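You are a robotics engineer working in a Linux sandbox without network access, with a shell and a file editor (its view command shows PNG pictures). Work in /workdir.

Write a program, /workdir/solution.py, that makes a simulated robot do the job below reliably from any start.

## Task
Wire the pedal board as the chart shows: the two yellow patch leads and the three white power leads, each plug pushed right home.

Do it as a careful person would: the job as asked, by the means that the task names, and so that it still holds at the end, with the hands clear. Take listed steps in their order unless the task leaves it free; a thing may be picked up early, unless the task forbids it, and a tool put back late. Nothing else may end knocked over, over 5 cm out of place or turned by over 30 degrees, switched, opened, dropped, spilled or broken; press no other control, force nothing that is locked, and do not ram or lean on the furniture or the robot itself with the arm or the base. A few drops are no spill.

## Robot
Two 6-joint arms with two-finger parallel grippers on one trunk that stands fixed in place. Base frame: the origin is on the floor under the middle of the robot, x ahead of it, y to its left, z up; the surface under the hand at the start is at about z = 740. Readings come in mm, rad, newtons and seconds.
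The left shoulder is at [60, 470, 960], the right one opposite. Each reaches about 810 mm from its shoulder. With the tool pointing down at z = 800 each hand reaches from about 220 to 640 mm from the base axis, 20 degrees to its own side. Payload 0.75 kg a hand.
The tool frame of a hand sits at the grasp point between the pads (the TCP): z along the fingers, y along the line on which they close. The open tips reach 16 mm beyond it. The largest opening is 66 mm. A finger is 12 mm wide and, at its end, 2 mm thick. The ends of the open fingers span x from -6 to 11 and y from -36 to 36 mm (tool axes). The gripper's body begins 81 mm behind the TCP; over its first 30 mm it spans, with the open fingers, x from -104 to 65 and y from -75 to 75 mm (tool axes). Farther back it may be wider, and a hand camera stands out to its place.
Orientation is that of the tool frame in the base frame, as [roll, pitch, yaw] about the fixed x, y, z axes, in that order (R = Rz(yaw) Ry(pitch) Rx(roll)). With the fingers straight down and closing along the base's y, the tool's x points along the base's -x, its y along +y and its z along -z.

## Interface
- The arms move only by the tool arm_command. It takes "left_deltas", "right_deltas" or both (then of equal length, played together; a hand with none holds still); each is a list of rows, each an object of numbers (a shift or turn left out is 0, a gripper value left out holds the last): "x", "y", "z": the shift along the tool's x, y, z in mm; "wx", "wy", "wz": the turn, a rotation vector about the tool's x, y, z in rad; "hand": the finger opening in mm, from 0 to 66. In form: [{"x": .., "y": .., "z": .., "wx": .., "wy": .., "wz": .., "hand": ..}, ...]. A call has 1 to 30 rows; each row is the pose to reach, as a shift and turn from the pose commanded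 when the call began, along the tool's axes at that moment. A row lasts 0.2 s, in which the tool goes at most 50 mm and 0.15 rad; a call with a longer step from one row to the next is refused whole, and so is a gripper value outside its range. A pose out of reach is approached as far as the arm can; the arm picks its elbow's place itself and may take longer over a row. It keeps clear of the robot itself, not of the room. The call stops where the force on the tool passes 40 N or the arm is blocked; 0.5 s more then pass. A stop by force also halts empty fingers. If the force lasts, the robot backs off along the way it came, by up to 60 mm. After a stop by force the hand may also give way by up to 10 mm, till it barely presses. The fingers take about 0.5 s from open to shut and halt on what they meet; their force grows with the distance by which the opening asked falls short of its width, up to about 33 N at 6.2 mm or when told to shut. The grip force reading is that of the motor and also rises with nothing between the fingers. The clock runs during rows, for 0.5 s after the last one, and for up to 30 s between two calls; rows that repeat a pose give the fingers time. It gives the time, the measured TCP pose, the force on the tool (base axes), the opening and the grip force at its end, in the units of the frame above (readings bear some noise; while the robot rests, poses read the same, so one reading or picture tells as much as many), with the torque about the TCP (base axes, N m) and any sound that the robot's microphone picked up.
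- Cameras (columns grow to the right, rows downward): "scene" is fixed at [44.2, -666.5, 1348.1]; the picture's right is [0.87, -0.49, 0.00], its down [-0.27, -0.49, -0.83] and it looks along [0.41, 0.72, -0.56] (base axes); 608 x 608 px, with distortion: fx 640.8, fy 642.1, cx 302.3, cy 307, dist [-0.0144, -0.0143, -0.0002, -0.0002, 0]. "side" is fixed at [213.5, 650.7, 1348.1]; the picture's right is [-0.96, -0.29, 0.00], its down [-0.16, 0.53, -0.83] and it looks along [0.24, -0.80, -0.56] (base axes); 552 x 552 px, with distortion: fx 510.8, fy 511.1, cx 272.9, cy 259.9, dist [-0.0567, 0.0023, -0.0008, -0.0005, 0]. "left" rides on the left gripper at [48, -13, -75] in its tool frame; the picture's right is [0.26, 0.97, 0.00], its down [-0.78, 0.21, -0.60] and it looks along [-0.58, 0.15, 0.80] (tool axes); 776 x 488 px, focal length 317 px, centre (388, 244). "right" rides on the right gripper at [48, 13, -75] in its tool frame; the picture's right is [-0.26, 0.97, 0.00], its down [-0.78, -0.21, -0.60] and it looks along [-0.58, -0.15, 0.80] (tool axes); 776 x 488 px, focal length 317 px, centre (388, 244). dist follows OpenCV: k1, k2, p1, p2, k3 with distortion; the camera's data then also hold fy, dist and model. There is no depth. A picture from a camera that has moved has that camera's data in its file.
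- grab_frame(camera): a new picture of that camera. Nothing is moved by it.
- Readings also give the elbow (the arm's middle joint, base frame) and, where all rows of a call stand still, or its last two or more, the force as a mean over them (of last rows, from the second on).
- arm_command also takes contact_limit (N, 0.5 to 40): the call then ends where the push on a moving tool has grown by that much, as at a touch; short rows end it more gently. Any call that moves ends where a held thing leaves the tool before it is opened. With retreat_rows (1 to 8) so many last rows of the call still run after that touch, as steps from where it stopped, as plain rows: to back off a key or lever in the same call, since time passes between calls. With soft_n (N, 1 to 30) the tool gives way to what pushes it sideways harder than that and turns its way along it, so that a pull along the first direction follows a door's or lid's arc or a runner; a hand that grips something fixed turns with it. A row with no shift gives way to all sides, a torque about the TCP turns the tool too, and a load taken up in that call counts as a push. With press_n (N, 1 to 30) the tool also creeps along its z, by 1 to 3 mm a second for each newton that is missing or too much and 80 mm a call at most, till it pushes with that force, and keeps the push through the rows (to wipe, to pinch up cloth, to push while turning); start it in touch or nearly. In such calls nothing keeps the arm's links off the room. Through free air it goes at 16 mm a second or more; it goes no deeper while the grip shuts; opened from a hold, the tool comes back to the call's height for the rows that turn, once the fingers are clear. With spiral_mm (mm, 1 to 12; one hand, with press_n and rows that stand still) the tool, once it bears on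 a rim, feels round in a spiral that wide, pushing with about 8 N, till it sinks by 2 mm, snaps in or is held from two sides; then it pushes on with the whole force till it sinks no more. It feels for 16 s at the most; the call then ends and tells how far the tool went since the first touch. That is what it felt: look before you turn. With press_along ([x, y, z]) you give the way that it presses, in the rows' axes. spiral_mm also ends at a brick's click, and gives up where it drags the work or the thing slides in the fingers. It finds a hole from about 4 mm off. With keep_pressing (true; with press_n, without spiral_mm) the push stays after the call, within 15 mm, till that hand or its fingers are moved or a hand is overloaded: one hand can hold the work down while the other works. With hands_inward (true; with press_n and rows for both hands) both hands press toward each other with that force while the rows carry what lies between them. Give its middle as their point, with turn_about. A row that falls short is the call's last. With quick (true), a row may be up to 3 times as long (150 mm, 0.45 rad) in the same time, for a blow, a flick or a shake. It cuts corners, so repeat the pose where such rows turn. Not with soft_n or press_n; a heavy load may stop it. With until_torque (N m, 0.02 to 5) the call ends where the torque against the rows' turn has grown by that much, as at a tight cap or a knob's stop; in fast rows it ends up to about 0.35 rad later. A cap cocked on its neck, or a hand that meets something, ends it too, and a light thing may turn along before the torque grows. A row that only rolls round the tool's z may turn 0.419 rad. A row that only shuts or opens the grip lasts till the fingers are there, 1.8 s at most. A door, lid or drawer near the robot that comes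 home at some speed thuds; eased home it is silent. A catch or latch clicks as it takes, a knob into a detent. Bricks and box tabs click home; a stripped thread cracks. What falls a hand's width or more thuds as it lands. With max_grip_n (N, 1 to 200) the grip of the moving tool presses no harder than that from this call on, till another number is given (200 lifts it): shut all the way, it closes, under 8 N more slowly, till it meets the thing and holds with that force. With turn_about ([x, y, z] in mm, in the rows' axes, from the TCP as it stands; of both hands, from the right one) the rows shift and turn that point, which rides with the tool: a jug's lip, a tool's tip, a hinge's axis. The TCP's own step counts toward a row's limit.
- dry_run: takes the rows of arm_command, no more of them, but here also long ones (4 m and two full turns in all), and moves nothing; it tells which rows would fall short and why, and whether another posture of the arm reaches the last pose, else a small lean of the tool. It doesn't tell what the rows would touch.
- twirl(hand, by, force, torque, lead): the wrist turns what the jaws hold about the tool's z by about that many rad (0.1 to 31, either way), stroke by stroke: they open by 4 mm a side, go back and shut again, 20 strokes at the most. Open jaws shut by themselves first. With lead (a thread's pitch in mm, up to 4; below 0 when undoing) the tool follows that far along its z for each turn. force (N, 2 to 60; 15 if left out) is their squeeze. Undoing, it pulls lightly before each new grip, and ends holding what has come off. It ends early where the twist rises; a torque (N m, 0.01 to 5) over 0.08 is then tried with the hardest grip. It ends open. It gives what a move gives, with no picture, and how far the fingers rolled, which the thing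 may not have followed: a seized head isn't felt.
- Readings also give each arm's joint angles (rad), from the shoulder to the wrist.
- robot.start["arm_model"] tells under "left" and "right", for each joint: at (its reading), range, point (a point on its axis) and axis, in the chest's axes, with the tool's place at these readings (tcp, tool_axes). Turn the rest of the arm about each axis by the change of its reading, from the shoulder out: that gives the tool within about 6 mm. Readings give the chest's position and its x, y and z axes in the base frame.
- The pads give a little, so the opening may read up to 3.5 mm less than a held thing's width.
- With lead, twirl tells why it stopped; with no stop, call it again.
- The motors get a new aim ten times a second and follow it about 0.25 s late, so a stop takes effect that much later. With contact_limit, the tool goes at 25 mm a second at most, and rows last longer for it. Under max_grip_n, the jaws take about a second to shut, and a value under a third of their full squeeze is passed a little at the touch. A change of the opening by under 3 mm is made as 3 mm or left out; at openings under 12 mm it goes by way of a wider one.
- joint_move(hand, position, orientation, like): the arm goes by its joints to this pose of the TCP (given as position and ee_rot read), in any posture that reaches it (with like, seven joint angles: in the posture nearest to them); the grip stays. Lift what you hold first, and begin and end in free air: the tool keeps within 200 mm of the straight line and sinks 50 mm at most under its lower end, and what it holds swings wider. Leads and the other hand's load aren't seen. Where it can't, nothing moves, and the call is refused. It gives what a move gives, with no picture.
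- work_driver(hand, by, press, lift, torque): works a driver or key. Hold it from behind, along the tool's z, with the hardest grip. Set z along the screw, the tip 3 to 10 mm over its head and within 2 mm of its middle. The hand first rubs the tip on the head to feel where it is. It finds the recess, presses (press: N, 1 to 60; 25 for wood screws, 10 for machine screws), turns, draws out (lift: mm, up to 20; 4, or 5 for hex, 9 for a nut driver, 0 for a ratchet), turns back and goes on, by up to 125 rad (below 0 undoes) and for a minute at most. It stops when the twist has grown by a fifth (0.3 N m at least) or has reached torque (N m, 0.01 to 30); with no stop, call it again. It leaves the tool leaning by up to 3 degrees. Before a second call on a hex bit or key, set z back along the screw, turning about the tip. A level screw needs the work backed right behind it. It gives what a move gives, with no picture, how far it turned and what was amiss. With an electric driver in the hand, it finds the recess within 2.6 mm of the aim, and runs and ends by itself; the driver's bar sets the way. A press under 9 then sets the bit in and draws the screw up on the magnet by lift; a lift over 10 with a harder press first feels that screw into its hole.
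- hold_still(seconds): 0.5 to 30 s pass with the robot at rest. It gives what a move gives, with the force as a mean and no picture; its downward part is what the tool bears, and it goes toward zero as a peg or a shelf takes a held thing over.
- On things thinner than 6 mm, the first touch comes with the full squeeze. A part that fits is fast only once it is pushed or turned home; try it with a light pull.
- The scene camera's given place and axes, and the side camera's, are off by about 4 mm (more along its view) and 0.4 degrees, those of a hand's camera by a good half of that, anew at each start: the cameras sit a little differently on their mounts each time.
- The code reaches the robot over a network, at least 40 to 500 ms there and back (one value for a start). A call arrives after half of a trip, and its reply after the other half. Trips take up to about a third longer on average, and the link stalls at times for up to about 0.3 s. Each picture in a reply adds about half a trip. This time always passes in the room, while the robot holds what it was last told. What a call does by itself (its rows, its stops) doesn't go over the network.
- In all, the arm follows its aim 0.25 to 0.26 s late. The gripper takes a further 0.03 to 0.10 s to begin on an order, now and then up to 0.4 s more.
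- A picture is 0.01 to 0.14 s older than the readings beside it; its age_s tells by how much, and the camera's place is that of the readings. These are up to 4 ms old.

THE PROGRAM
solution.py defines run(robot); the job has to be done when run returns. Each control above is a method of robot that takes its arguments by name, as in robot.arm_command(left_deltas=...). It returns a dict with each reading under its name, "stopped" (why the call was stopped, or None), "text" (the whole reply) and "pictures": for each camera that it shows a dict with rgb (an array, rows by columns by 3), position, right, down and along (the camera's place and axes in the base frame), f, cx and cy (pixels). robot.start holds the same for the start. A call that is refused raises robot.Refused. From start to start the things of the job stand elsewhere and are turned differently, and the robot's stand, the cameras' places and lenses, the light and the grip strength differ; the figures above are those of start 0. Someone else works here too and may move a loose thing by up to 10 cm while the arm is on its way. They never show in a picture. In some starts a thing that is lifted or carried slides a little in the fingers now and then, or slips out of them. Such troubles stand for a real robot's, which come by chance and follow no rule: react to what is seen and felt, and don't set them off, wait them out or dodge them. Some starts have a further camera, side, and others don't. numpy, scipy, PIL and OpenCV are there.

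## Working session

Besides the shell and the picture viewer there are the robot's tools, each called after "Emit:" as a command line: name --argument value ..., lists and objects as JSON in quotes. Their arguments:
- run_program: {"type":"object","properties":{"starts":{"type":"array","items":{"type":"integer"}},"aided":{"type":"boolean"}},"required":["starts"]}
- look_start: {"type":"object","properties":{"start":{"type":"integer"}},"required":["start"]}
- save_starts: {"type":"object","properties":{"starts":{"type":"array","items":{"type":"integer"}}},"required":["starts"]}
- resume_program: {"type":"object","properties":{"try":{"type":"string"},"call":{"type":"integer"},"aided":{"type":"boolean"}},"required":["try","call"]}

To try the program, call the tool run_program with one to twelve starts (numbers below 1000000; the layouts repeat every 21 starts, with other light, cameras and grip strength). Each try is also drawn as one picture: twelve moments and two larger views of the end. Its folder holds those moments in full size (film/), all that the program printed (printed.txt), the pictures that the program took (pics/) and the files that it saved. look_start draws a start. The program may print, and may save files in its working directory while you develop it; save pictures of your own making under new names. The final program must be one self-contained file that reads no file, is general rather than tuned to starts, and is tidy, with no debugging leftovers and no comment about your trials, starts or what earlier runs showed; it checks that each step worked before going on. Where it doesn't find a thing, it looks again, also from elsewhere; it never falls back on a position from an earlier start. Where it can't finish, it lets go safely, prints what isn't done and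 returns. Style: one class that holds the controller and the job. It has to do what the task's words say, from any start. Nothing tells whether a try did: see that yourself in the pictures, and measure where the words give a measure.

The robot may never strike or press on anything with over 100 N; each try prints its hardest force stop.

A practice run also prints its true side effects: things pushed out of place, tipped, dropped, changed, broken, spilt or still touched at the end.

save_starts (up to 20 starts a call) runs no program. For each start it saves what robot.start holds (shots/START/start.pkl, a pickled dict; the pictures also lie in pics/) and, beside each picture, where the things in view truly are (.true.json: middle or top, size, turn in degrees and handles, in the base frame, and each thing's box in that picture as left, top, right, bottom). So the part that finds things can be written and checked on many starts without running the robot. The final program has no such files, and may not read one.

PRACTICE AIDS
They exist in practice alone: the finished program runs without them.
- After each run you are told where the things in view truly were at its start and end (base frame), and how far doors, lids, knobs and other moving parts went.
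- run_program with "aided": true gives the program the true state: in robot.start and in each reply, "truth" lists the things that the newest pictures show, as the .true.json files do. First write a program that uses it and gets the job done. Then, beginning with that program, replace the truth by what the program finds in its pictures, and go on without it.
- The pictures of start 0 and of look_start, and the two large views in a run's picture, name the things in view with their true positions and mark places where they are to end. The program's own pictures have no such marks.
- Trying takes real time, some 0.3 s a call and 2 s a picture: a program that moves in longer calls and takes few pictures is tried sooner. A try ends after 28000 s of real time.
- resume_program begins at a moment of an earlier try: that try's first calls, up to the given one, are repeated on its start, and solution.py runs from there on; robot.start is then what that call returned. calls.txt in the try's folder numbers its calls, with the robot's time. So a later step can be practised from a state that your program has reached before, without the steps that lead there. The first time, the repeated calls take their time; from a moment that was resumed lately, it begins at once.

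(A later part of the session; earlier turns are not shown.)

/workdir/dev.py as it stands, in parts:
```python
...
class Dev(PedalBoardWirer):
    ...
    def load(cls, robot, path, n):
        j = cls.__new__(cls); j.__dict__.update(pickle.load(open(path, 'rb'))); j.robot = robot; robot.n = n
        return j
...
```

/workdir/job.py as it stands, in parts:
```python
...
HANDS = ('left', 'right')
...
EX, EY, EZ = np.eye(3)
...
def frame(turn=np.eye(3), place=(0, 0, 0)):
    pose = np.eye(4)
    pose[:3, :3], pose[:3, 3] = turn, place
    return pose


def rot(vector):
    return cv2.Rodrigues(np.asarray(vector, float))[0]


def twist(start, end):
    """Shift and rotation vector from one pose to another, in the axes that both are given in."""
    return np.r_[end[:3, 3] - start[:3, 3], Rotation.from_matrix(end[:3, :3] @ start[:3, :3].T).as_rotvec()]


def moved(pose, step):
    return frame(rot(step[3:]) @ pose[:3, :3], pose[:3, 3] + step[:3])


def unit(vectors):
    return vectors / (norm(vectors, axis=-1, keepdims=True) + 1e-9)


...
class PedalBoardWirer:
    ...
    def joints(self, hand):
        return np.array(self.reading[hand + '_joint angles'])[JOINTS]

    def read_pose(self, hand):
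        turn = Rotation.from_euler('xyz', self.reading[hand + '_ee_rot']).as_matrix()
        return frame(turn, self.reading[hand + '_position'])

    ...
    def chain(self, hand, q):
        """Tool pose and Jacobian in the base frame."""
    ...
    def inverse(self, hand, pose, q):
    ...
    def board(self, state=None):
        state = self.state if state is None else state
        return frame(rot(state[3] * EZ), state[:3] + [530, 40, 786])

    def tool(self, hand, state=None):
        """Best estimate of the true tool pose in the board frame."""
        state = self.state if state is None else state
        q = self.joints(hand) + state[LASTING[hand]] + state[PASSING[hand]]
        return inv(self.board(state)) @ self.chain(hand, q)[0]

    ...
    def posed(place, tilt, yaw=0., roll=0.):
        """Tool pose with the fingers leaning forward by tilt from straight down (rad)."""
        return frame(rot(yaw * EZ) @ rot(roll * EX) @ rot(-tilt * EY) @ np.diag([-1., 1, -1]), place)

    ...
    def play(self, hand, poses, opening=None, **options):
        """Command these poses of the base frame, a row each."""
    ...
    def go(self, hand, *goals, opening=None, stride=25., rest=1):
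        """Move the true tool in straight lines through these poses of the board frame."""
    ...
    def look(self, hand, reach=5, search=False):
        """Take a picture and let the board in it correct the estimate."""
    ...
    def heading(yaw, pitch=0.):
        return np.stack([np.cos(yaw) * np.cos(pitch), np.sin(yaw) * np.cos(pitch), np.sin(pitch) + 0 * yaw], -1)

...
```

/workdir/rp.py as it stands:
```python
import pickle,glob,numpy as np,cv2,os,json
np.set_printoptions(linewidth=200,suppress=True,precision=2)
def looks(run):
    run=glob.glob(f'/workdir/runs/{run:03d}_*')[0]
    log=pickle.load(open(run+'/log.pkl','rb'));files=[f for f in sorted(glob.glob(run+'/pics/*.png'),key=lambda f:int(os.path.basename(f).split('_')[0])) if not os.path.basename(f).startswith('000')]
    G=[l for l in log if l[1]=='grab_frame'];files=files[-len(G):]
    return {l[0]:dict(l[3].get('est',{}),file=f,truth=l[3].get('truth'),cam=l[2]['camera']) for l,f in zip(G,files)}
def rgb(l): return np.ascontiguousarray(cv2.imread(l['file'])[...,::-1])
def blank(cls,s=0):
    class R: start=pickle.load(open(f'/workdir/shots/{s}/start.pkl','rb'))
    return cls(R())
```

```bash
cd /workdir && cat > e7.py <<'E'
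def experiment(robot):
    j = Dev.load(robot, '/workdir/runs/006_start0/ck_pre.pkl', 35); h = 'left'; arm = j.arms[h]
    j.go(h, moved(j.tool(h), np.r_[-20, 0, 0, 0, 0, 0]), stride=5)
    q0 = j.inverse(h, arm.command, j.joints(h))[0]; T0 = arm.command.copy()
    def rep(tag):
        print(tag, j.reading['t'], (j.joints(h) - q0) * 1000, twist(T0, j.read_pose(h)) * [1, 1, 1, 1e3, 1e3, 1e3])
    rep('start')
    for k in range(4): j.play(h, [T0] * 2); rep('still')
    j.reading = robot.hold_still(seconds=3); rep('hold')
    for k in range(6): j.play(h, [moved(T0, np.r_[0, 0, .05 * (k % 2), 0, 0, 0])] * 2); rep('tiny')
    for k in range(6): j.play(h, [moved(T0, np.r_[0, 0, 1., 0, 0, 0]), T0, T0]); rep('up and back')
    for k in range(6): j.play(h, [j.chain(h, q0 + [0, 0, 0, 0, 0, .004 * (k + 1)])[0]] * 2); rep('j6')
    for k in range(6): j.play(h, [j.chain(h, q0 + [0, 0, 0, .004 * (k + 1), 0, .024])[0]] * 2); rep('j4')
    for k in range(6): j.play(h, [j.chain(h, q0 + [0, 0, 0, .024, .002 * (k + 1), .024])[0]] * 2); rep('j5')
    for k in range(8): j.play(h, [j.chain(h, q0 + [0.002 * (k + 1), 0, 0, .024, .012, .024])[0]] * 2); rep('j0')
    print(robot.dry_run(left_deltas=[{'x': 1}])['text'])
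E
cat job.py dev.py e7.py > solution.py
```

```text
(no output)
```

Emit:
resume_program --try "006_start0" --call 35 --aided true

```text
start 0: the program ran to its end; ended at 89 s after 45 calls; force stops 0; side effects: pb lead1 a is still touched; picture: runs/012_start0/film.png
truly, at the start (base frame, mm): yellow patch lead middle [341.0, 82.0, 743.0]; yellow patch plug middle [450.0, 112.0, 747.0], turned 93.0 degrees; yellow patch plug middle [453.0, 64.0, 747.0], turned 93.0 degrees; yellow patch lead middle [357.0, -93.0, 743.0]; yellow patch plug middle [469.0, -107.0, 747.0], turned 70.0 degrees; yellow patch plug middle [453.0, -152.0, 747.0], turned 70.0 degrees; white power lead middle [346.0, 178.0, 742.0]; white power plug middle [456.0, 205.0, 745.0], turned 92.0 degrees; white power plug middle [457.0, 157.0, 745.0], turned 92.0 degrees; white power lead middle [342.0, 14.0, 742.0]; white power plug middle [455.0, 22.0, 745.0], turned 82.0 degrees; white power plug middle [448.0, -25.0, 745.0], turned 82.0 degrees; white power lead middle [311.0, -277.0, 742.0]; white power plug middle [418.0, -241.0, 745.0], turned 96.0 degrees; white power plug middle [423.0, -289.0, 745.0], turned 96.0 degrees; red-tipped pole piece middle [380.0, 355.0, 754.0], turned -90.0 degrees
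truly, at the end (base frame, mm): yellow patch lead middle [351.0, 104.0, 756.0]; yellow patch plug middle [460.0, 120.0, 790.0], turned 90.0 degrees; yellow patch plug middle [458.0, 59.0, 747.0], turned 82.0 degrees; yellow patch lead middle [357.0, -93.0, 743.0]; yellow patch plug middle [469.0, -107.0, 747.0], turned 70.0 degrees; yellow patch plug middle [453.0, -152.0, 747.0], turned 70.0 degrees; white power lead middle [346.0, 178.0, 742.0]; white power plug middle [456.0, 205.0, 745.0], turned 92.0 degrees; white power plug middle [457.0, 157.0, 745.0], turned 92.0 degrees; white power lead middle [342.0, 14.0, 742.0]; white power plug middle [455.0, 22.0, 745.0], turned 82.0 degrees; white power plug middle [448.0, -25.0, 745.0], turned 82.0 degrees; white power lead middle [311.0, -277.0, 742.0]; white power plug middle [418.0, -241.0, 745.0], turned 96.0 degrees; white power plug middle [423.0, -289.0, 745.0], turned 96.0 degrees; pedal board middle [581.0, -33.0, 782.0], turned -90.0 degrees
15.5 -8.6 10.8  4.5 -9.5] [-0.8  0.6 -6.4 11.7  8.3  2.6]
up and back 56.8 [ 0.8 15.5 -8.6 10.8  4.5 -9.5] [-0.7  0.7 -6.1 11.7  8.3  2.6]
up and back 58.1 [ 0.8 15.5 -6.6 10.8  4.5 -9.5] [-0.7  0.7 -5.9 11.7  8.3  2.6]
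up and back 59.3 [ 0.8 13.5 -6.6 10.8  4.5 -8.5] [-0.6  0.7 -5.6 10.2  8.4  2.3]
up and back 60.6 [ 0.8 13.5 -6.6  8.8  4.5 -8.5] [-0.8  0.6 -5.6 10.2  8.4  2.3]
up and back 61.8 [ 0.8 13.5 -6.6  8.8  4.5 -8.5] [-0.8  0.5 -5.4 10.   6.4  3.3]
j6 62.9 [ 0.8 13.5 -4.6 -0.2 -0.5  7.5] [-0.6 -0.3 -5.3  2.4  5.   3.6]
j6 63.9 [ 0.8 13.5 -4.6 -0.2 -0.5  7.5] [-0.8 -0.1 -5.3  2.4  5.   3.6]
j6 65.0 [ 0.8 13.5 -4.6 10.8 -0.5  4.5] [-1.5  0.2 -5.8 -0.9 11.3 10.3]
j6 66.1 [ 0.8 11.5 -4.6 10.8 -0.5  4.5] [-1.4  0.2 -5.6 -0.9 11.3 10.3]
j6 67.1 [ 0.8 11.5 -4.6 10.8 -0.5  4.5] [-1.4  0.2 -5.4 -0.9 11.3 10.3]
j6 68.2 [ 0.8 11.5 -4.6  8.8 -0.5 18.5] [ -1.2   0.1  -5.3 -10.9   9.9  17.5]
j4 69.2 [ 0.8 11.5 -4.6  8.8 -0.5 18.5] [ -1.2   0.1  -5.2 -10.9   9.9  17.5]
j4 70.2 [ 0.8 11.5 -2.6  3.8 -0.5 25.5] [ -1.1   0.3  -5.1 -11.8   7.9  19.8]
j4 71.3 [ 0.8 10.5 -2.6 13.8 -0.5 25.5] [ -1.8   0.8  -5.7 -15.3  13.1  27.5]
j4 72.3 [ 0.8 10.5 -2.6 13.8 -0.5 25.5] [ -1.8   0.8  -5.6 -15.3  13.1  27.5]
j4 73.4 [ 0.8 10.5 -2.6 22.8  1.5 23.5] [ -2.3   1.2  -5.9 -18.9  17.2  35.2]
j4 74.5 [ 0.8 10.5 -2.6 24.8  1.5 21.5] [ -2.3   1.2  -5.8 -18.1  19.2  32.9]
j5 75.6 [ 0.8 10.5 -2.6 27.8  2.5 19.5] [ -2.6   1.5  -5.9 -18.   21.1  36.9]
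j5 76.6 [ 0.8 10.5 -2.6 27.8  2.5 19.5] [ -2.6   1.5  -5.8 -18.1  19.1  36.9]
j5 77.7 [ 0.8  8.5 -2.6 31.8  2.5 18.5] [ -2.8   1.6  -5.9 -18.1  20.1  36.9]
j5 78.8 [ 0.8  8.5 -2.6 31.8  2.5 18.5] [ -2.8   1.6  -5.8 -18.1  20.1  36.9]
j5 79.8 [ 0.8  8.5 -2.6 32.8 15.5 18.5] [ -2.2   4.   -5.4 -10.6  18.8  44.5]
j5 80.9 [ 0.8  8.5 -2.6 32.8 15.5 18.5] [ -2.3   3.9  -5.2 -10.6  18.8  44.5]
j0 81.9 [ 0.8  8.5 -2.6 34.8 15.5 18.5] [ -2.3   3.8  -5.1 -10.7  18.7  46.5]
j0 83.0 [ 0.8  8.5 -2.6 34.8 15.5 18.5] [ -2.2   3.7  -5.  -11.4  18.8  45.9]
j0 84.0 [ 2.8  8.5 -2.6 34.8 15.5 18.5] [ -3.    2.8  -4.7 -11.4  18.8  43.9]
j0 85.0 [ 3.8  8.5 -2.6 34.8 15.5 18.5] [ -3.4   2.3  -4.6 -11.5  16.8  42.9]
j0 86.1 [ 3.8  8.5 -4.6 34.8 15.5 18.5] [ -3.5   2.   -4.6 -11.5  16.8  42.9]
j0 87.1 [ 7.8  8.5 -4.6 34.8 15.5 18.5] [ -4.2   1.1  -4.6 -11.5  16.8  41.9]
j0 88.2 [ 9.8  6.5 -4.6 34.8 15.5 18.5] [ -5.    0.2  -4.6 -12.9  16.9  37.5]
j0 89.3 [12.8  6.5 -4.6 34.8 15.5 18.5] [ -6.   -0.7  -4.5 -12.9  16.9  34.5]
every row is in reach
real 55 calls 80
```

```bash
cd /workdir && head -20 runs/012_start0/printed.txt
```

```text
start 40.2 [  0.8  22.5 -11.6  11.8   2.5  -9.5] [-0.3  0.3 -8.5 11.9 11.3  2.6]
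still 41.3 [  0.8  22.5 -11.6  11.8   2.5  -9.5] [-0.4  0.3 -8.3 11.9 11.3  2.6]
still 42.4 [  0.8  20.5 -11.6  11.8   4.5  -9.5] [-0.4  0.4 -8.2 11.9 11.3  2.6]
still 43.4 [ 0.8 20.5 -9.6 11.8  4.5 -9.5] [-0.5  0.5 -8.  11.9 11.3  2.6]
still 44.4 [ 0.8 20.5 -9.6 11.8  4.5 -9.5] [-0.4  0.5 -7.9 11.8  9.3  2.6]
hold 48.1 [ 0.8 18.5 -8.6 11.8  4.5 -9.5] [-0.7  0.6 -7.4 11.8  9.3  2.6]
tiny 49.1 [ 0.8 18.5 -8.6 11.8  4.5 -9.5] [-0.8  0.6 -7.3 11.8  9.3  2.6]
tiny 50.1 [ 0.8 17.5 -8.6 11.8  4.5 -9.5] [-0.8  0.7 -7.1 11.8  9.3  2.6]
tiny 51.2 [ 0.8 17.5 -8.6 10.8  4.5 -9.5] [-0.8  0.7 -7.  11.8  9.3  2.6]
tiny 52.2 [ 0.8 17.5 -8.6 10.8  4.5 -9.5] [-0.8  0.6 -6.9 11.8  9.3  2.6]
tiny 53.3 [ 0.8 17.5 -8.6 10.8  4.5 -9.5] [-0.8  0.6 -6.8 11.8  9.3  2.6]
tiny 54.3 [ 0.8 15.5 -8.6 10.8  4.5 -9.5] [-0.8  0.6 -6.6 11.7  8.3  2.6]
up and back 55.6 [ 0.8 15.5 -8.6 10.8  4.5 -9.5] [-0.8  0.6 -6.4 11.7  8.3  2.6]
up and back 56.8 [ 0.8 15.5 -8.6 10.8  4.5 -9.5] [-0.7  0.7 -6.1 11.7  8.3  2.6]
up and back 58.1 [ 0.8 15.5 -6.6 10.8  4.5 -9.5] [-0.7  0.7 -5.9 11.7  8.3  2.6]
up and back 59.3 [ 0.8 13.5 -6.6 10.8  4.5 -8.5] [-0.6  0.7 -5.6 10.2  8.4  2.3]
up and back 60.6 [ 0.8 13.5 -6.6  8.8  4.5 -8.5] [-0.8  0.6 -5.6 10.2  8.4  2.3]
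up and back 61.8 [ 0.8 13.5 -6.6  8.8  4.5 -8.5] [-0.8  0.5 -5.4 10.   6.4  3.3]
j6 62.9 [ 0.8 13.5 -4.6 -0.2 -0.5  7.5] [-0.6 -0.3 -5.3  2.4  5.   3.6]
j6 63.9 [ 0.8 13.5 -4.6 -0.2 -0.5  7.5] [-0.8 -0.1 -5.3  2.4  5.   3.6]
```

```bash
cd /workdir && cat > a7.py <<'E'
from rp import *
from job import *
M,log=pickle.load(open('runs/005_start2/log.pkl','rb'))
j=blank(PedalBoardWirer,2);h='left'
Q=[];T=[]
for l in log[2:]:
    j.reading=l['r'];Q.append(j.joints(h));T.append(frame(l['cmd'][1],l['cmd'][0]))
Q=np.array(Q)
def test(name,f):
    A=np.array([j.inverse(h,f(t),q)[0] for t,q in zip(T,Q)]);L=(A-Q)*1000
    print(name,L.std(0),np.diff(L,axis=0).std(0));return L
L=test('plain',lambda t:t)
for u in(.005,np.radians(.5),.01,np.radians(1)):
    test(f'rpy {u:.4f}',lambda t:frame(Rotation.from_euler('xyz',np.round(Rotation.from_matrix(t[:3,:3]).as_euler('xyz')/u)*u).as_matrix(),t[:3,3]))
    test(f'rv {u:.4f}',lambda t:frame(rot(np.round(Rotation.from_matrix(t[:3,:3]).as_rotvec()/u)*u),t[:3,3]))
for u in(.001,.005,.01):
    test(f'quat {u}',lambda t:frame(Rotation.from_quat(np.round(Rotation.from_matrix(t[:3,:3]).as_quat()/u)*u).as_matrix(),t[:3,3]))
for t,l in list(zip(T,L))[:44]: print(Rotation.from_matrix(t[:3,:3]).as_euler('xyz')*1000,t[:3,3],l)
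E
python a7.py
```

```text
plain [1.39 5.75 2.8  4.97 2.97 5.86] [1.03 1.86 1.65 5.11 2.31 6.47]
rpy 0.0050 [1.46 5.76 3.23 6.25 3.47 6.91] [1.31 2.02 2.29 7.19 3.46 8.23]
rv 0.0050 [1.43 5.78 2.82 5.91 3.19 6.68] [1.24 1.98 2.17 6.43 2.91 7.95]
rpy 0.0087 [1.79 5.87 3.39 6.58 4.97 7.78] [1.97 2.52 4.03 8.97 6.51 9.96]
rv 0.0087 [1.68 5.81 3.17 6.7  3.86 8.2 ] [ 1.61  2.22  3.17  9.1   4.41 11.02]
rpy 0.0100 [2.   5.88 3.93 7.23 5.51 9.03] [ 2.06  2.67  4.5   8.51  7.53 10.63]
rv 0.0100 [ 2.15  5.81  3.6   9.52  4.54 11.09] [ 2.03  2.29  3.46  8.87  5.46 11.27]
rpy 0.0175 [ 2.58  6.29  5.47 10.83  8.33 11.73] [ 2.77  3.39  5.47 12.3   9.87 13.43]
rv 0.0175 [ 2.3   5.87  4.29 10.15  6.42 11.76] [ 2.53  2.91  4.61 11.98  8.22 14.22]
quat 0.001 [1.4  5.75 2.79 5.18 3.01 6.04] [1.1  1.91 1.68 5.53 2.56 6.91]
quat 0.005 [1.71 5.86 3.78 8.02 5.   8.65] [ 1.95  2.59  3.66  9.55  6.55 11.18]
quat 0.01 [ 2.41  6.19  5.56 10.92  8.42 12.18] [ 2.7   3.08  5.52 12.76  8.73 15.18]
[-3129.86   696.6  -3136.43] [451.24 145.38 864.72] [ 0.19 -2.16  4.27 -5.09 -1.95  0.27]
[-3129.86   696.6  -3140.43] [449.93 143.82 864.72] [ 4.18 -2.17  4.28 -7.1   0.04  2.28]
[-3129.86   696.6   3138.76] [448.63 142.26 864.72] [ 5.18 -2.17  4.29 -7.11  0.03  2.28]
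[-3129.86   696.6   3134.76] [447.31 140.71 864.72] [ 4.18 -2.17  4.28 -8.09  0.04  4.26]
[-3129.86   696.6   3130.76] [445.99 139.16 864.72] [ 2.18 -2.16  4.26 -8.07  0.05  4.25]
[-3129.86   696.6   3126.76] [444.67 137.62 864.72] [  5.18  -2.17   4.28 -10.08   0.03   5.25]
[-3129.86   696.6   3130.76] [445.99 139.16 864.72] [  1.18  -2.16   4.25 -10.07   1.05   5.24]
[-3129.86   696.6   3134.76] [447.31 140.71 864.72] [-2.81 -2.17  4.28 -8.09  3.06  5.27]
[-3129.86   696.6   3138.76] [448.63 142.26 864.72] [-3.81 -2.17  4.28 -8.05 -1.94  5.23]
[-3129.86   696.6  -3140.43] [449.93 143.82 864.72] [-2.81 -2.17  4.27 -8.05 -1.94  5.22]
[-3129.86   696.6  -3136.43] [451.24 145.38 864.72] [ -0.82  -2.16   4.26 -10.02  -1.95   7.19]
[-3129.86   696.6  -3132.43] [452.53 146.95 864.72] [  0.18  -2.17   4.26 -10.04   0.04   9.21]
[-3129.86   696.6  -3128.43] [453.82 148.52 864.72] [ -1.82  -2.17   4.27 -12.03   0.04   9.2 ]
[-3129.86   696.6  -3124.43] [455.1  150.1  864.72] [ -0.82  -2.17   4.26 -12.03   0.04   9.2 ]
[-3129.86   696.6  -3120.43] [456.38 151.68 864.72] [  0.18  -2.17   4.26 -12.05   1.02  11.21]
[-3129.86   696.6  -3116.43] [457.65 153.27 864.72] [ -1.82  -2.18   4.27 -15.03   1.03  11.19]
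[-3129.86   696.6  -3112.43] [458.91 154.86 864.72] [  1.18  -2.18   4.25 -17.02   1.01  11.18]
[-3129.86   696.6  -3108.43] [460.17 156.46 864.72] [  2.18  -2.18   4.26 -17.06   3.    12.23]
[-3129.86   696.6  -3116.43] [457.65 153.27 864.72] [  5.17  -2.19   4.27 -15.09   2.99  11.26]
[-3129.86   696.6  -3124.43] [455.1  150.1  864.72] [ 1.18 -2.17  4.3  -1.14  3.04 -6.69]
[-3129.86   696.6  -3132.43] [452.53 146.95 864.72] [  2.18  -2.17   4.26 -10.02  -1.96   7.2 ]
[-3133.91   694.09 -3135.02] [452.29 147.25 862.73] [  2.18   1.82   4.27 -11.96  -3.98   9.13]
[-3137.94   691.57 -3137.6 ] [452.04 147.55 860.73] [ 0.18  5.78  4.34 -7.05 -3.98  0.23]
[ 3141.23   689.03 -3140.16] [451.78 147.86 858.74] [ 0.18  4.77  4.36 -0.14 -1.98 -6.68]
[3137.23  686.5  3140.49] [451.52 148.18 856.75] [ 0.19  6.84  4.29  5.87  0.04 -9.69]
[3133.24  683.95 3137.97] [451.26 148.5  854.76] [ 0.18  5.78  4.35 -5.08 -1.99 -2.74]
[3129.28  681.39 3135.46] [450.99 148.83 852.78] [ 0.18  5.77  4.37 -3.1  -1.99 -4.71]
[3133.24  683.95 3137.97] [451.26 148.5  854.76] [ 0.19 -0.16  4.28 -7.07 -1.95 -1.74]
[3137.23  686.5  3140.49] [451.52 148.18 856.75] [ 0.19 -4.16  4.28 -7.09 -1.94  0.27]
[ 3141.23   689.03 -3140.16] [451.78 147.86 858.74] [ 0.19 -8.18  4.31 -8.1  -1.94  2.3 ]
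[-3137.94   691.57 -3137.6 ] [452.04 147.55 860.73] [  0.2  -12.22   4.38  -8.15  -1.94   2.35]
[-3133.91   694.09 -3135.02] [452.29 147.25 862.73] [  0.19 -16.16   5.29 -15.13  -3.95   7.31]
[-3129.86   696.6  -3132.43] [452.53 146.95 864.72] [  0.19 -20.16   5.29 -12.14  -1.95   4.31]
[-3125.79   699.11 -3129.82] [452.77 146.66 866.72] [  0.19 -24.16   5.29 -19.14  -1.95  12.31]
[-3121.7    701.61 -3127.18] [453.01 146.37 868.71] [  0.19 -24.16   5.29  -8.14  -3.95   5.31]
[-3117.6    704.1  -3124.53] [453.23 146.09 870.71] [  0.19 -21.16   5.29  -5.14  -3.95  -4.69]
[-3113.48   706.58 -3121.86] [453.46 145.82 872.71] [  0.19 -22.16   5.29 -10.14  -3.95   5.31]
[-3109.34   709.06 -3119.17] [453.68 145.55 874.71] [  0.19 -19.16   5.29  -7.14  -3.95  -1.69]
[-3105.19   711.52 -3116.46] [453.89 145.29 876.72] [  0.19 -21.17   5.29  -7.14  -3.95  -1.69]
[-3113.48   706.58 -3121.86] [453.46 145.82 872.71] [  0.19 -11.2    5.35  -7.1   -3.95   4.29]
[-3121.7    701.61 -3127.18] [453.01 146.37 868.71] [  0.19  -3.16   4.26 -12.02  -1.95   5.2 ]
[-3129.86   696.6  -3132.43] [452.53 146.95 864.72] [ 0.18  4.78  4.35 -3.1  -1.98 -4.71]
[-3133.91   694.09 -3135.02] [451.66 148.   863.46] [ 0.18  4.74  8.36 -7.03 -1.96  5.19]
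[-3137.94   691.57 -3137.6 ] [450.79 149.06 862.2 ] [ 0.18  4.78  3.35 -0.13  1.03 -4.7 ]
```

```bash
cd /workdir && cat > lay.py <<'E'
from rp import *
from job import *
out={}
for s in range(21):
    P={};B=None
    for f in glob.glob(f'shots/{s}/pics/*.true.json'):
        for t in json.load(open(f))['things']:
            if t['name'].endswith('plug'): P[tuple(t['centre'])]=(t['name'].split()[0],t['centre'],t['yaw']-90)
            if t['name']=='pedal board': B=(t['centre'][0]-56,t['centre'][1],t['yaw']+90)
    if B is None:
        j=blank(PedalBoardWirer,s);d=j.robot.start;j.robot.grab_frame=lambda camera:d
        for h in HANDS: j.look(h,search=True)
        B=(*j.board()[:2,3],np.degrees(j.state[3]))
    out[s]=(B,sorted(P.values(),key=lambda p:-p[1][1]));print(s,np.array(B),len(P))
pickle.dump(out,open('tmp/lay.pkl','wb'))
E
python lay.py > /dev/null; cat > a8.py <<'E'
from rp import *
from job import *
j=blank(PedalBoardWirer);L=pickle.load(open('tmp/lay.pkl','rb'))
def wrist(h,T):
    s=np.array([60,470 if h=='left' else -470,960]);w=T[:3,3]-200*T[:3,2]-s;d=norm(w)
    if d>597: return None
    r=unit(w*[1,1,0]);el=np.arctan2(w[2],norm(w[:2]))-np.arccos((300**2+d*d-305.9**2)/600/d)
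    f=r*np.cos(el)+EZ*np.sin(el);dn=r*np.sin(el)-EZ*np.cos(el);side=np.cross(EZ,r);z=T[:3,2]
    return np.arctan2(z@side,z@dn),np.arccos(z@f)
def ok(h,p,yaw,z):
    s=''
    for t in (10,20,30,40,50):
        w=wrist(h,j.posed([*p,z],np.radians(t),np.radians(yaw)))
        s+='.' if w is None else 's' if w[1]<.25 else 'f' if abs(w[0])>2.2 else str(t//10)
    return s
for s in range(21):
    B,P=L[s];R=rot(EZ*np.radians(B[2]))[:2,:2]
    print(s,np.array(B).round(),'sock',' '.join(f"{ok('left',B[:2]+R@[-15,y],B[2],796)}|{ok('right',B[:2]+R@[-15,y],B[2],796)}" for y in(195,155,105,65,25,-25,-65,-105,-155,-195)))
    print('       plugs     ',' '.join(f"{k[0]}{ok('left',np.array(c[:2])-8*j.heading(np.radians(y))[:2],y,758)}|{ok('right',np.array(c[:2])-8*j.heading(np.radians(y))[:2],y,758)}" for k,c,y in P))
E
python a8.py
```

```text
0 [535. -31.   0.] sock 12345|..... 12345|..... 12345|..... .2345|....5 ...45|..345 .....|12345 .....|12345 .....|12345 .....|12345 .....|12345
       plugs      w12345|..... w12345|..... y12345|..... y12345|...45 w12345|.2345 w.2345|12345 y....5|12345 y.....|12345 w.....|1234f w.....|12sff
1 [503. -19.   5.] sock 12345|..... 12345|..... 12345|..... 12345|...45 .2345|.2345 .....|12345 .....|12345 .....|12345 .....|12345 .....|12345
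       plugs      w12345|..... w12345|..... y12345|..... y12345|..... w12345|12345 w..345|12345 y....5|12345 y.....|12345 w.....|12345 w.....|12345
2 [530.  -3.   3.] sock 12345|..... 12345|..... 12345|..... 12345|..... .2345|...45 ....5|.2345 .....|12345 .....|12345 .....|12345 .....|12345
       plugs      w12345|..... w12345|..... y12345|..... y12345|..... w12345|12345 w.2345|12345 y.....|12345 y.....|12345 w.....|12345 w.....|1234f
3 [499. -31.  -1.] sock 12345|..... 12345|..... 12345|..... 12345|...45 .2345|.2345 ....5|12345 .....|12345 .....|12345 .....|12345 .....|12345
       plugs      w12345|..... w12345|..... y12345|...45 y12345|..345 w12345|12345 w.2345|12345 y..345|12345 y...45|12345 w.....|1s3ff w.....|1ssff
4 [505. 140.  -6.] sock 12ssf|..... 123sf|..... 12345|..... 12345|..... 12345|..... 12345|..... 12345|..... 12345|...45 .2345|.2345 ...45|12345
       plugs      w1sfff|..... w1sfff|..... y12345|..... y12345|..... w12345|..... w12345|..... y12345|12345 y12345|12345 w.....|12345 w.....|12345
5 [523.  95.   4.] sock 12345|..... 12345|..... 12345|..... 12345|..... 12345|..... 12345|..... .2345|...45 ...45|..345 .....|12345 .....|12345
       plugs      w1ssff|..... w1ssff|..... y1234f|..... y12345|..... w12345|....5 w12345|.2345 y12345|12345 y.2345|12345 w.....|12345 w.....|12345
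6 [527. -53.   2.] sock 12345|..... 12345|..... 12345|....5 ..345|..345 ....5|.2345 .....|12345 .....|12345 .....|12345 .....|12345 .....|12345
       plugs      w12345|..... y12345|..345 w12345|..... y12345|12345 w.2345|12345 w..345|12345 y.....|12sff y.....|12sff w.....|12345 w.....|12345
7 [524.  67.  -7.] sock 123sf|..... 12345|..... 12345|..... 12345|..... 12345|..... 12345|..... .2345|..345 ...45|12345 .....|12345 .....|12345
       plugs      w12345|..... w12345|..... y12345|..... y12345|..... w12345|..... w12345|..... y12345|12345 y.....|12345 w.....|12sff w.....|12sff
8 [528. -14.   1.] sock 12345|..... 12345|..... 12345|..... 12345|..... ..345|..345 ....5|.2345 .....|12345 .....|12345 .....|12345 .....|12345
       plugs      w12345|..... w12345|..... y12345|....5 y12345|12345 w12345|12345 w12345|12345 y...45|12345 y.....|12345 w.....|12sff w.....|1ssff
9 [499. 169.  -3.] sock 12ssf|..... 12s4f|..... 1234f|..... 12345|..... 12345|..... 12345|..... 12345|..... 12345|..... 12345|..345 ..345|12345
       plugs      w123ff|..... w12345|..... y1234f|..... y12345|..... w12345|..... w12345|..... y12345|12345 y12345|12345 w.....|12345 w.....|12345
10 [504. 115.  -2.] sock 1234f|..... 12345|..... 12345|..... 12345|..... 12345|..... 12345|..... 12345|....5 .2345|..345 ...45|12345 .....|12345
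       plugs      w1234f|..... w12345|..... y12345|..... y12345|..... w12345|..345 w12345|.2345 y12345|12345 y.2345|12345 w.....|12345 w.....|12345
11 [531. 105.  -3.] sock 123sf|..... 12345|..... 12345|..... 12345|..... 12345|..... 12345|..... .2345|..... ..345|..345 ....5|12345 .....|12345
       plugs      w12sff|..... w1234f|..... y12345|..... y12345|..... w12sff|..... w12sff|..... y12345|12345 y12345|12345 w12345|12345 w...45|12345
12 [525.  -6.   2.] sock 12345|..... 12345|..... 12345|..... 12345|..... .2345|...45 ....5|.2345 .....|12345 .....|12345 .....|12345 .....|12345
       plugs      w12345|..... w12345|..... y12345|...45 y12345|.2345 w12345|12345 w.....|12345 y...45|12345 y.....|12345 w.....|12345 w.....|12345
13 [549. 106.   5.] sock 12345|..... 12345|..... 12345|..... 12345|..... 12345|..... 12345|..... ..345|....5 ....5|...45 .....|.2345 .....|12345
       plugs      w1234f|..... w12345|..... y12sff|..... y12345|..... w12345|..... w12345|..... y12345|..... y12345|12345 w..345|12345 w....5|12345
14 [557. 143.  -1.] sock 123sf|..... 12345|..... 12345|..... 12345|..... 12345|..... 12345|..... 12345|..... .2345|..... ...45|..345 .....|.2345
       plugs      w1ssff|..... w1ssff|..... y1ssff|..... y1ssff|..... w12345|..... w12345|..... y12345|...45 y12345|12345 w.....|123sf w.....|12ssf
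15 [523. -52.   0.] sock 12345|..... 12345|..... 12345|..... .2345|..345 ...45|.2345 .....|12345 .....|12345 .....|12345 .....|12345 .....|12345
       plugs      w12sff|..... w12s4f|..... y12345|..... y12345|..345 w.2345|12345 w...45|12345 y.....|12345 y.....|12345 w.....|12345 w.....|12345
16 [543. 166.  -4.] sock 12ssf|..... 123sf|..... 1234f|..... 12345|..... 12345|..... 12345|..... 12345|..... 12345|..... .2345|...45 ...45|.2345
       plugs      w1ssff|..... w1ssff|..... y1234f|..... y12345|..... w12345|..... w12345|..... y12345|..... y12345|12345 w12345|12345 w.2345|12345
17 [534. -11.  -4.] sock 12345|..... 12345|..... 12345|..... 12345|..... ..345|...45 ...45|.2345 .....|12345 .....|12345 .....|12345 .....|12345
       plugs      w12sff|..... w1234f|..... y12345|..... y12345|..... w..345|12345 w.....|12345 y..345|12345 y...45|12345 w.....|12345 w.....|12345
18 [568. 135.   4.] sock 12345|..... 12345|..... 12345|..... 12345|..... 12345|..... 12345|..... .2345|..... ...45|..... .....|...45 .....|.2345
       plugs      w1ssff|..... y12sff|..... w1s3ff|..... y12sff|..... w12345|..... y12345|..... w12345|..... y12345|.2345 w.2345|12345 w..345|12345
19 [529.  59.  -0.] sock 12345|..... 12345|..... 12345|..... 12345|..... 12345|..... .2345|....5 ..345|..345 .....|.2345 .....|12345 .....|12345
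       plugs      w1234f|..... w12345|..... y12345|..... y12345|..... w12345|..... w12345|..345 y.....|12345 y.....|12345 w.....|12345 w.....|12345
20 [504. -36.   1.] sock 12345|..... 12345|..... 12345|..... 12345|..345 ..345|.2345 .....|12345 .....|12345 .....|12345 .....|12345 .....|12345
       plugs      w1234f|..... w12345|..... y12345|.2345 y12345|12345 w12345|12345 w.....|12345 y.....|12345 y.....|12345 w.....|12345 w.....|12345
```

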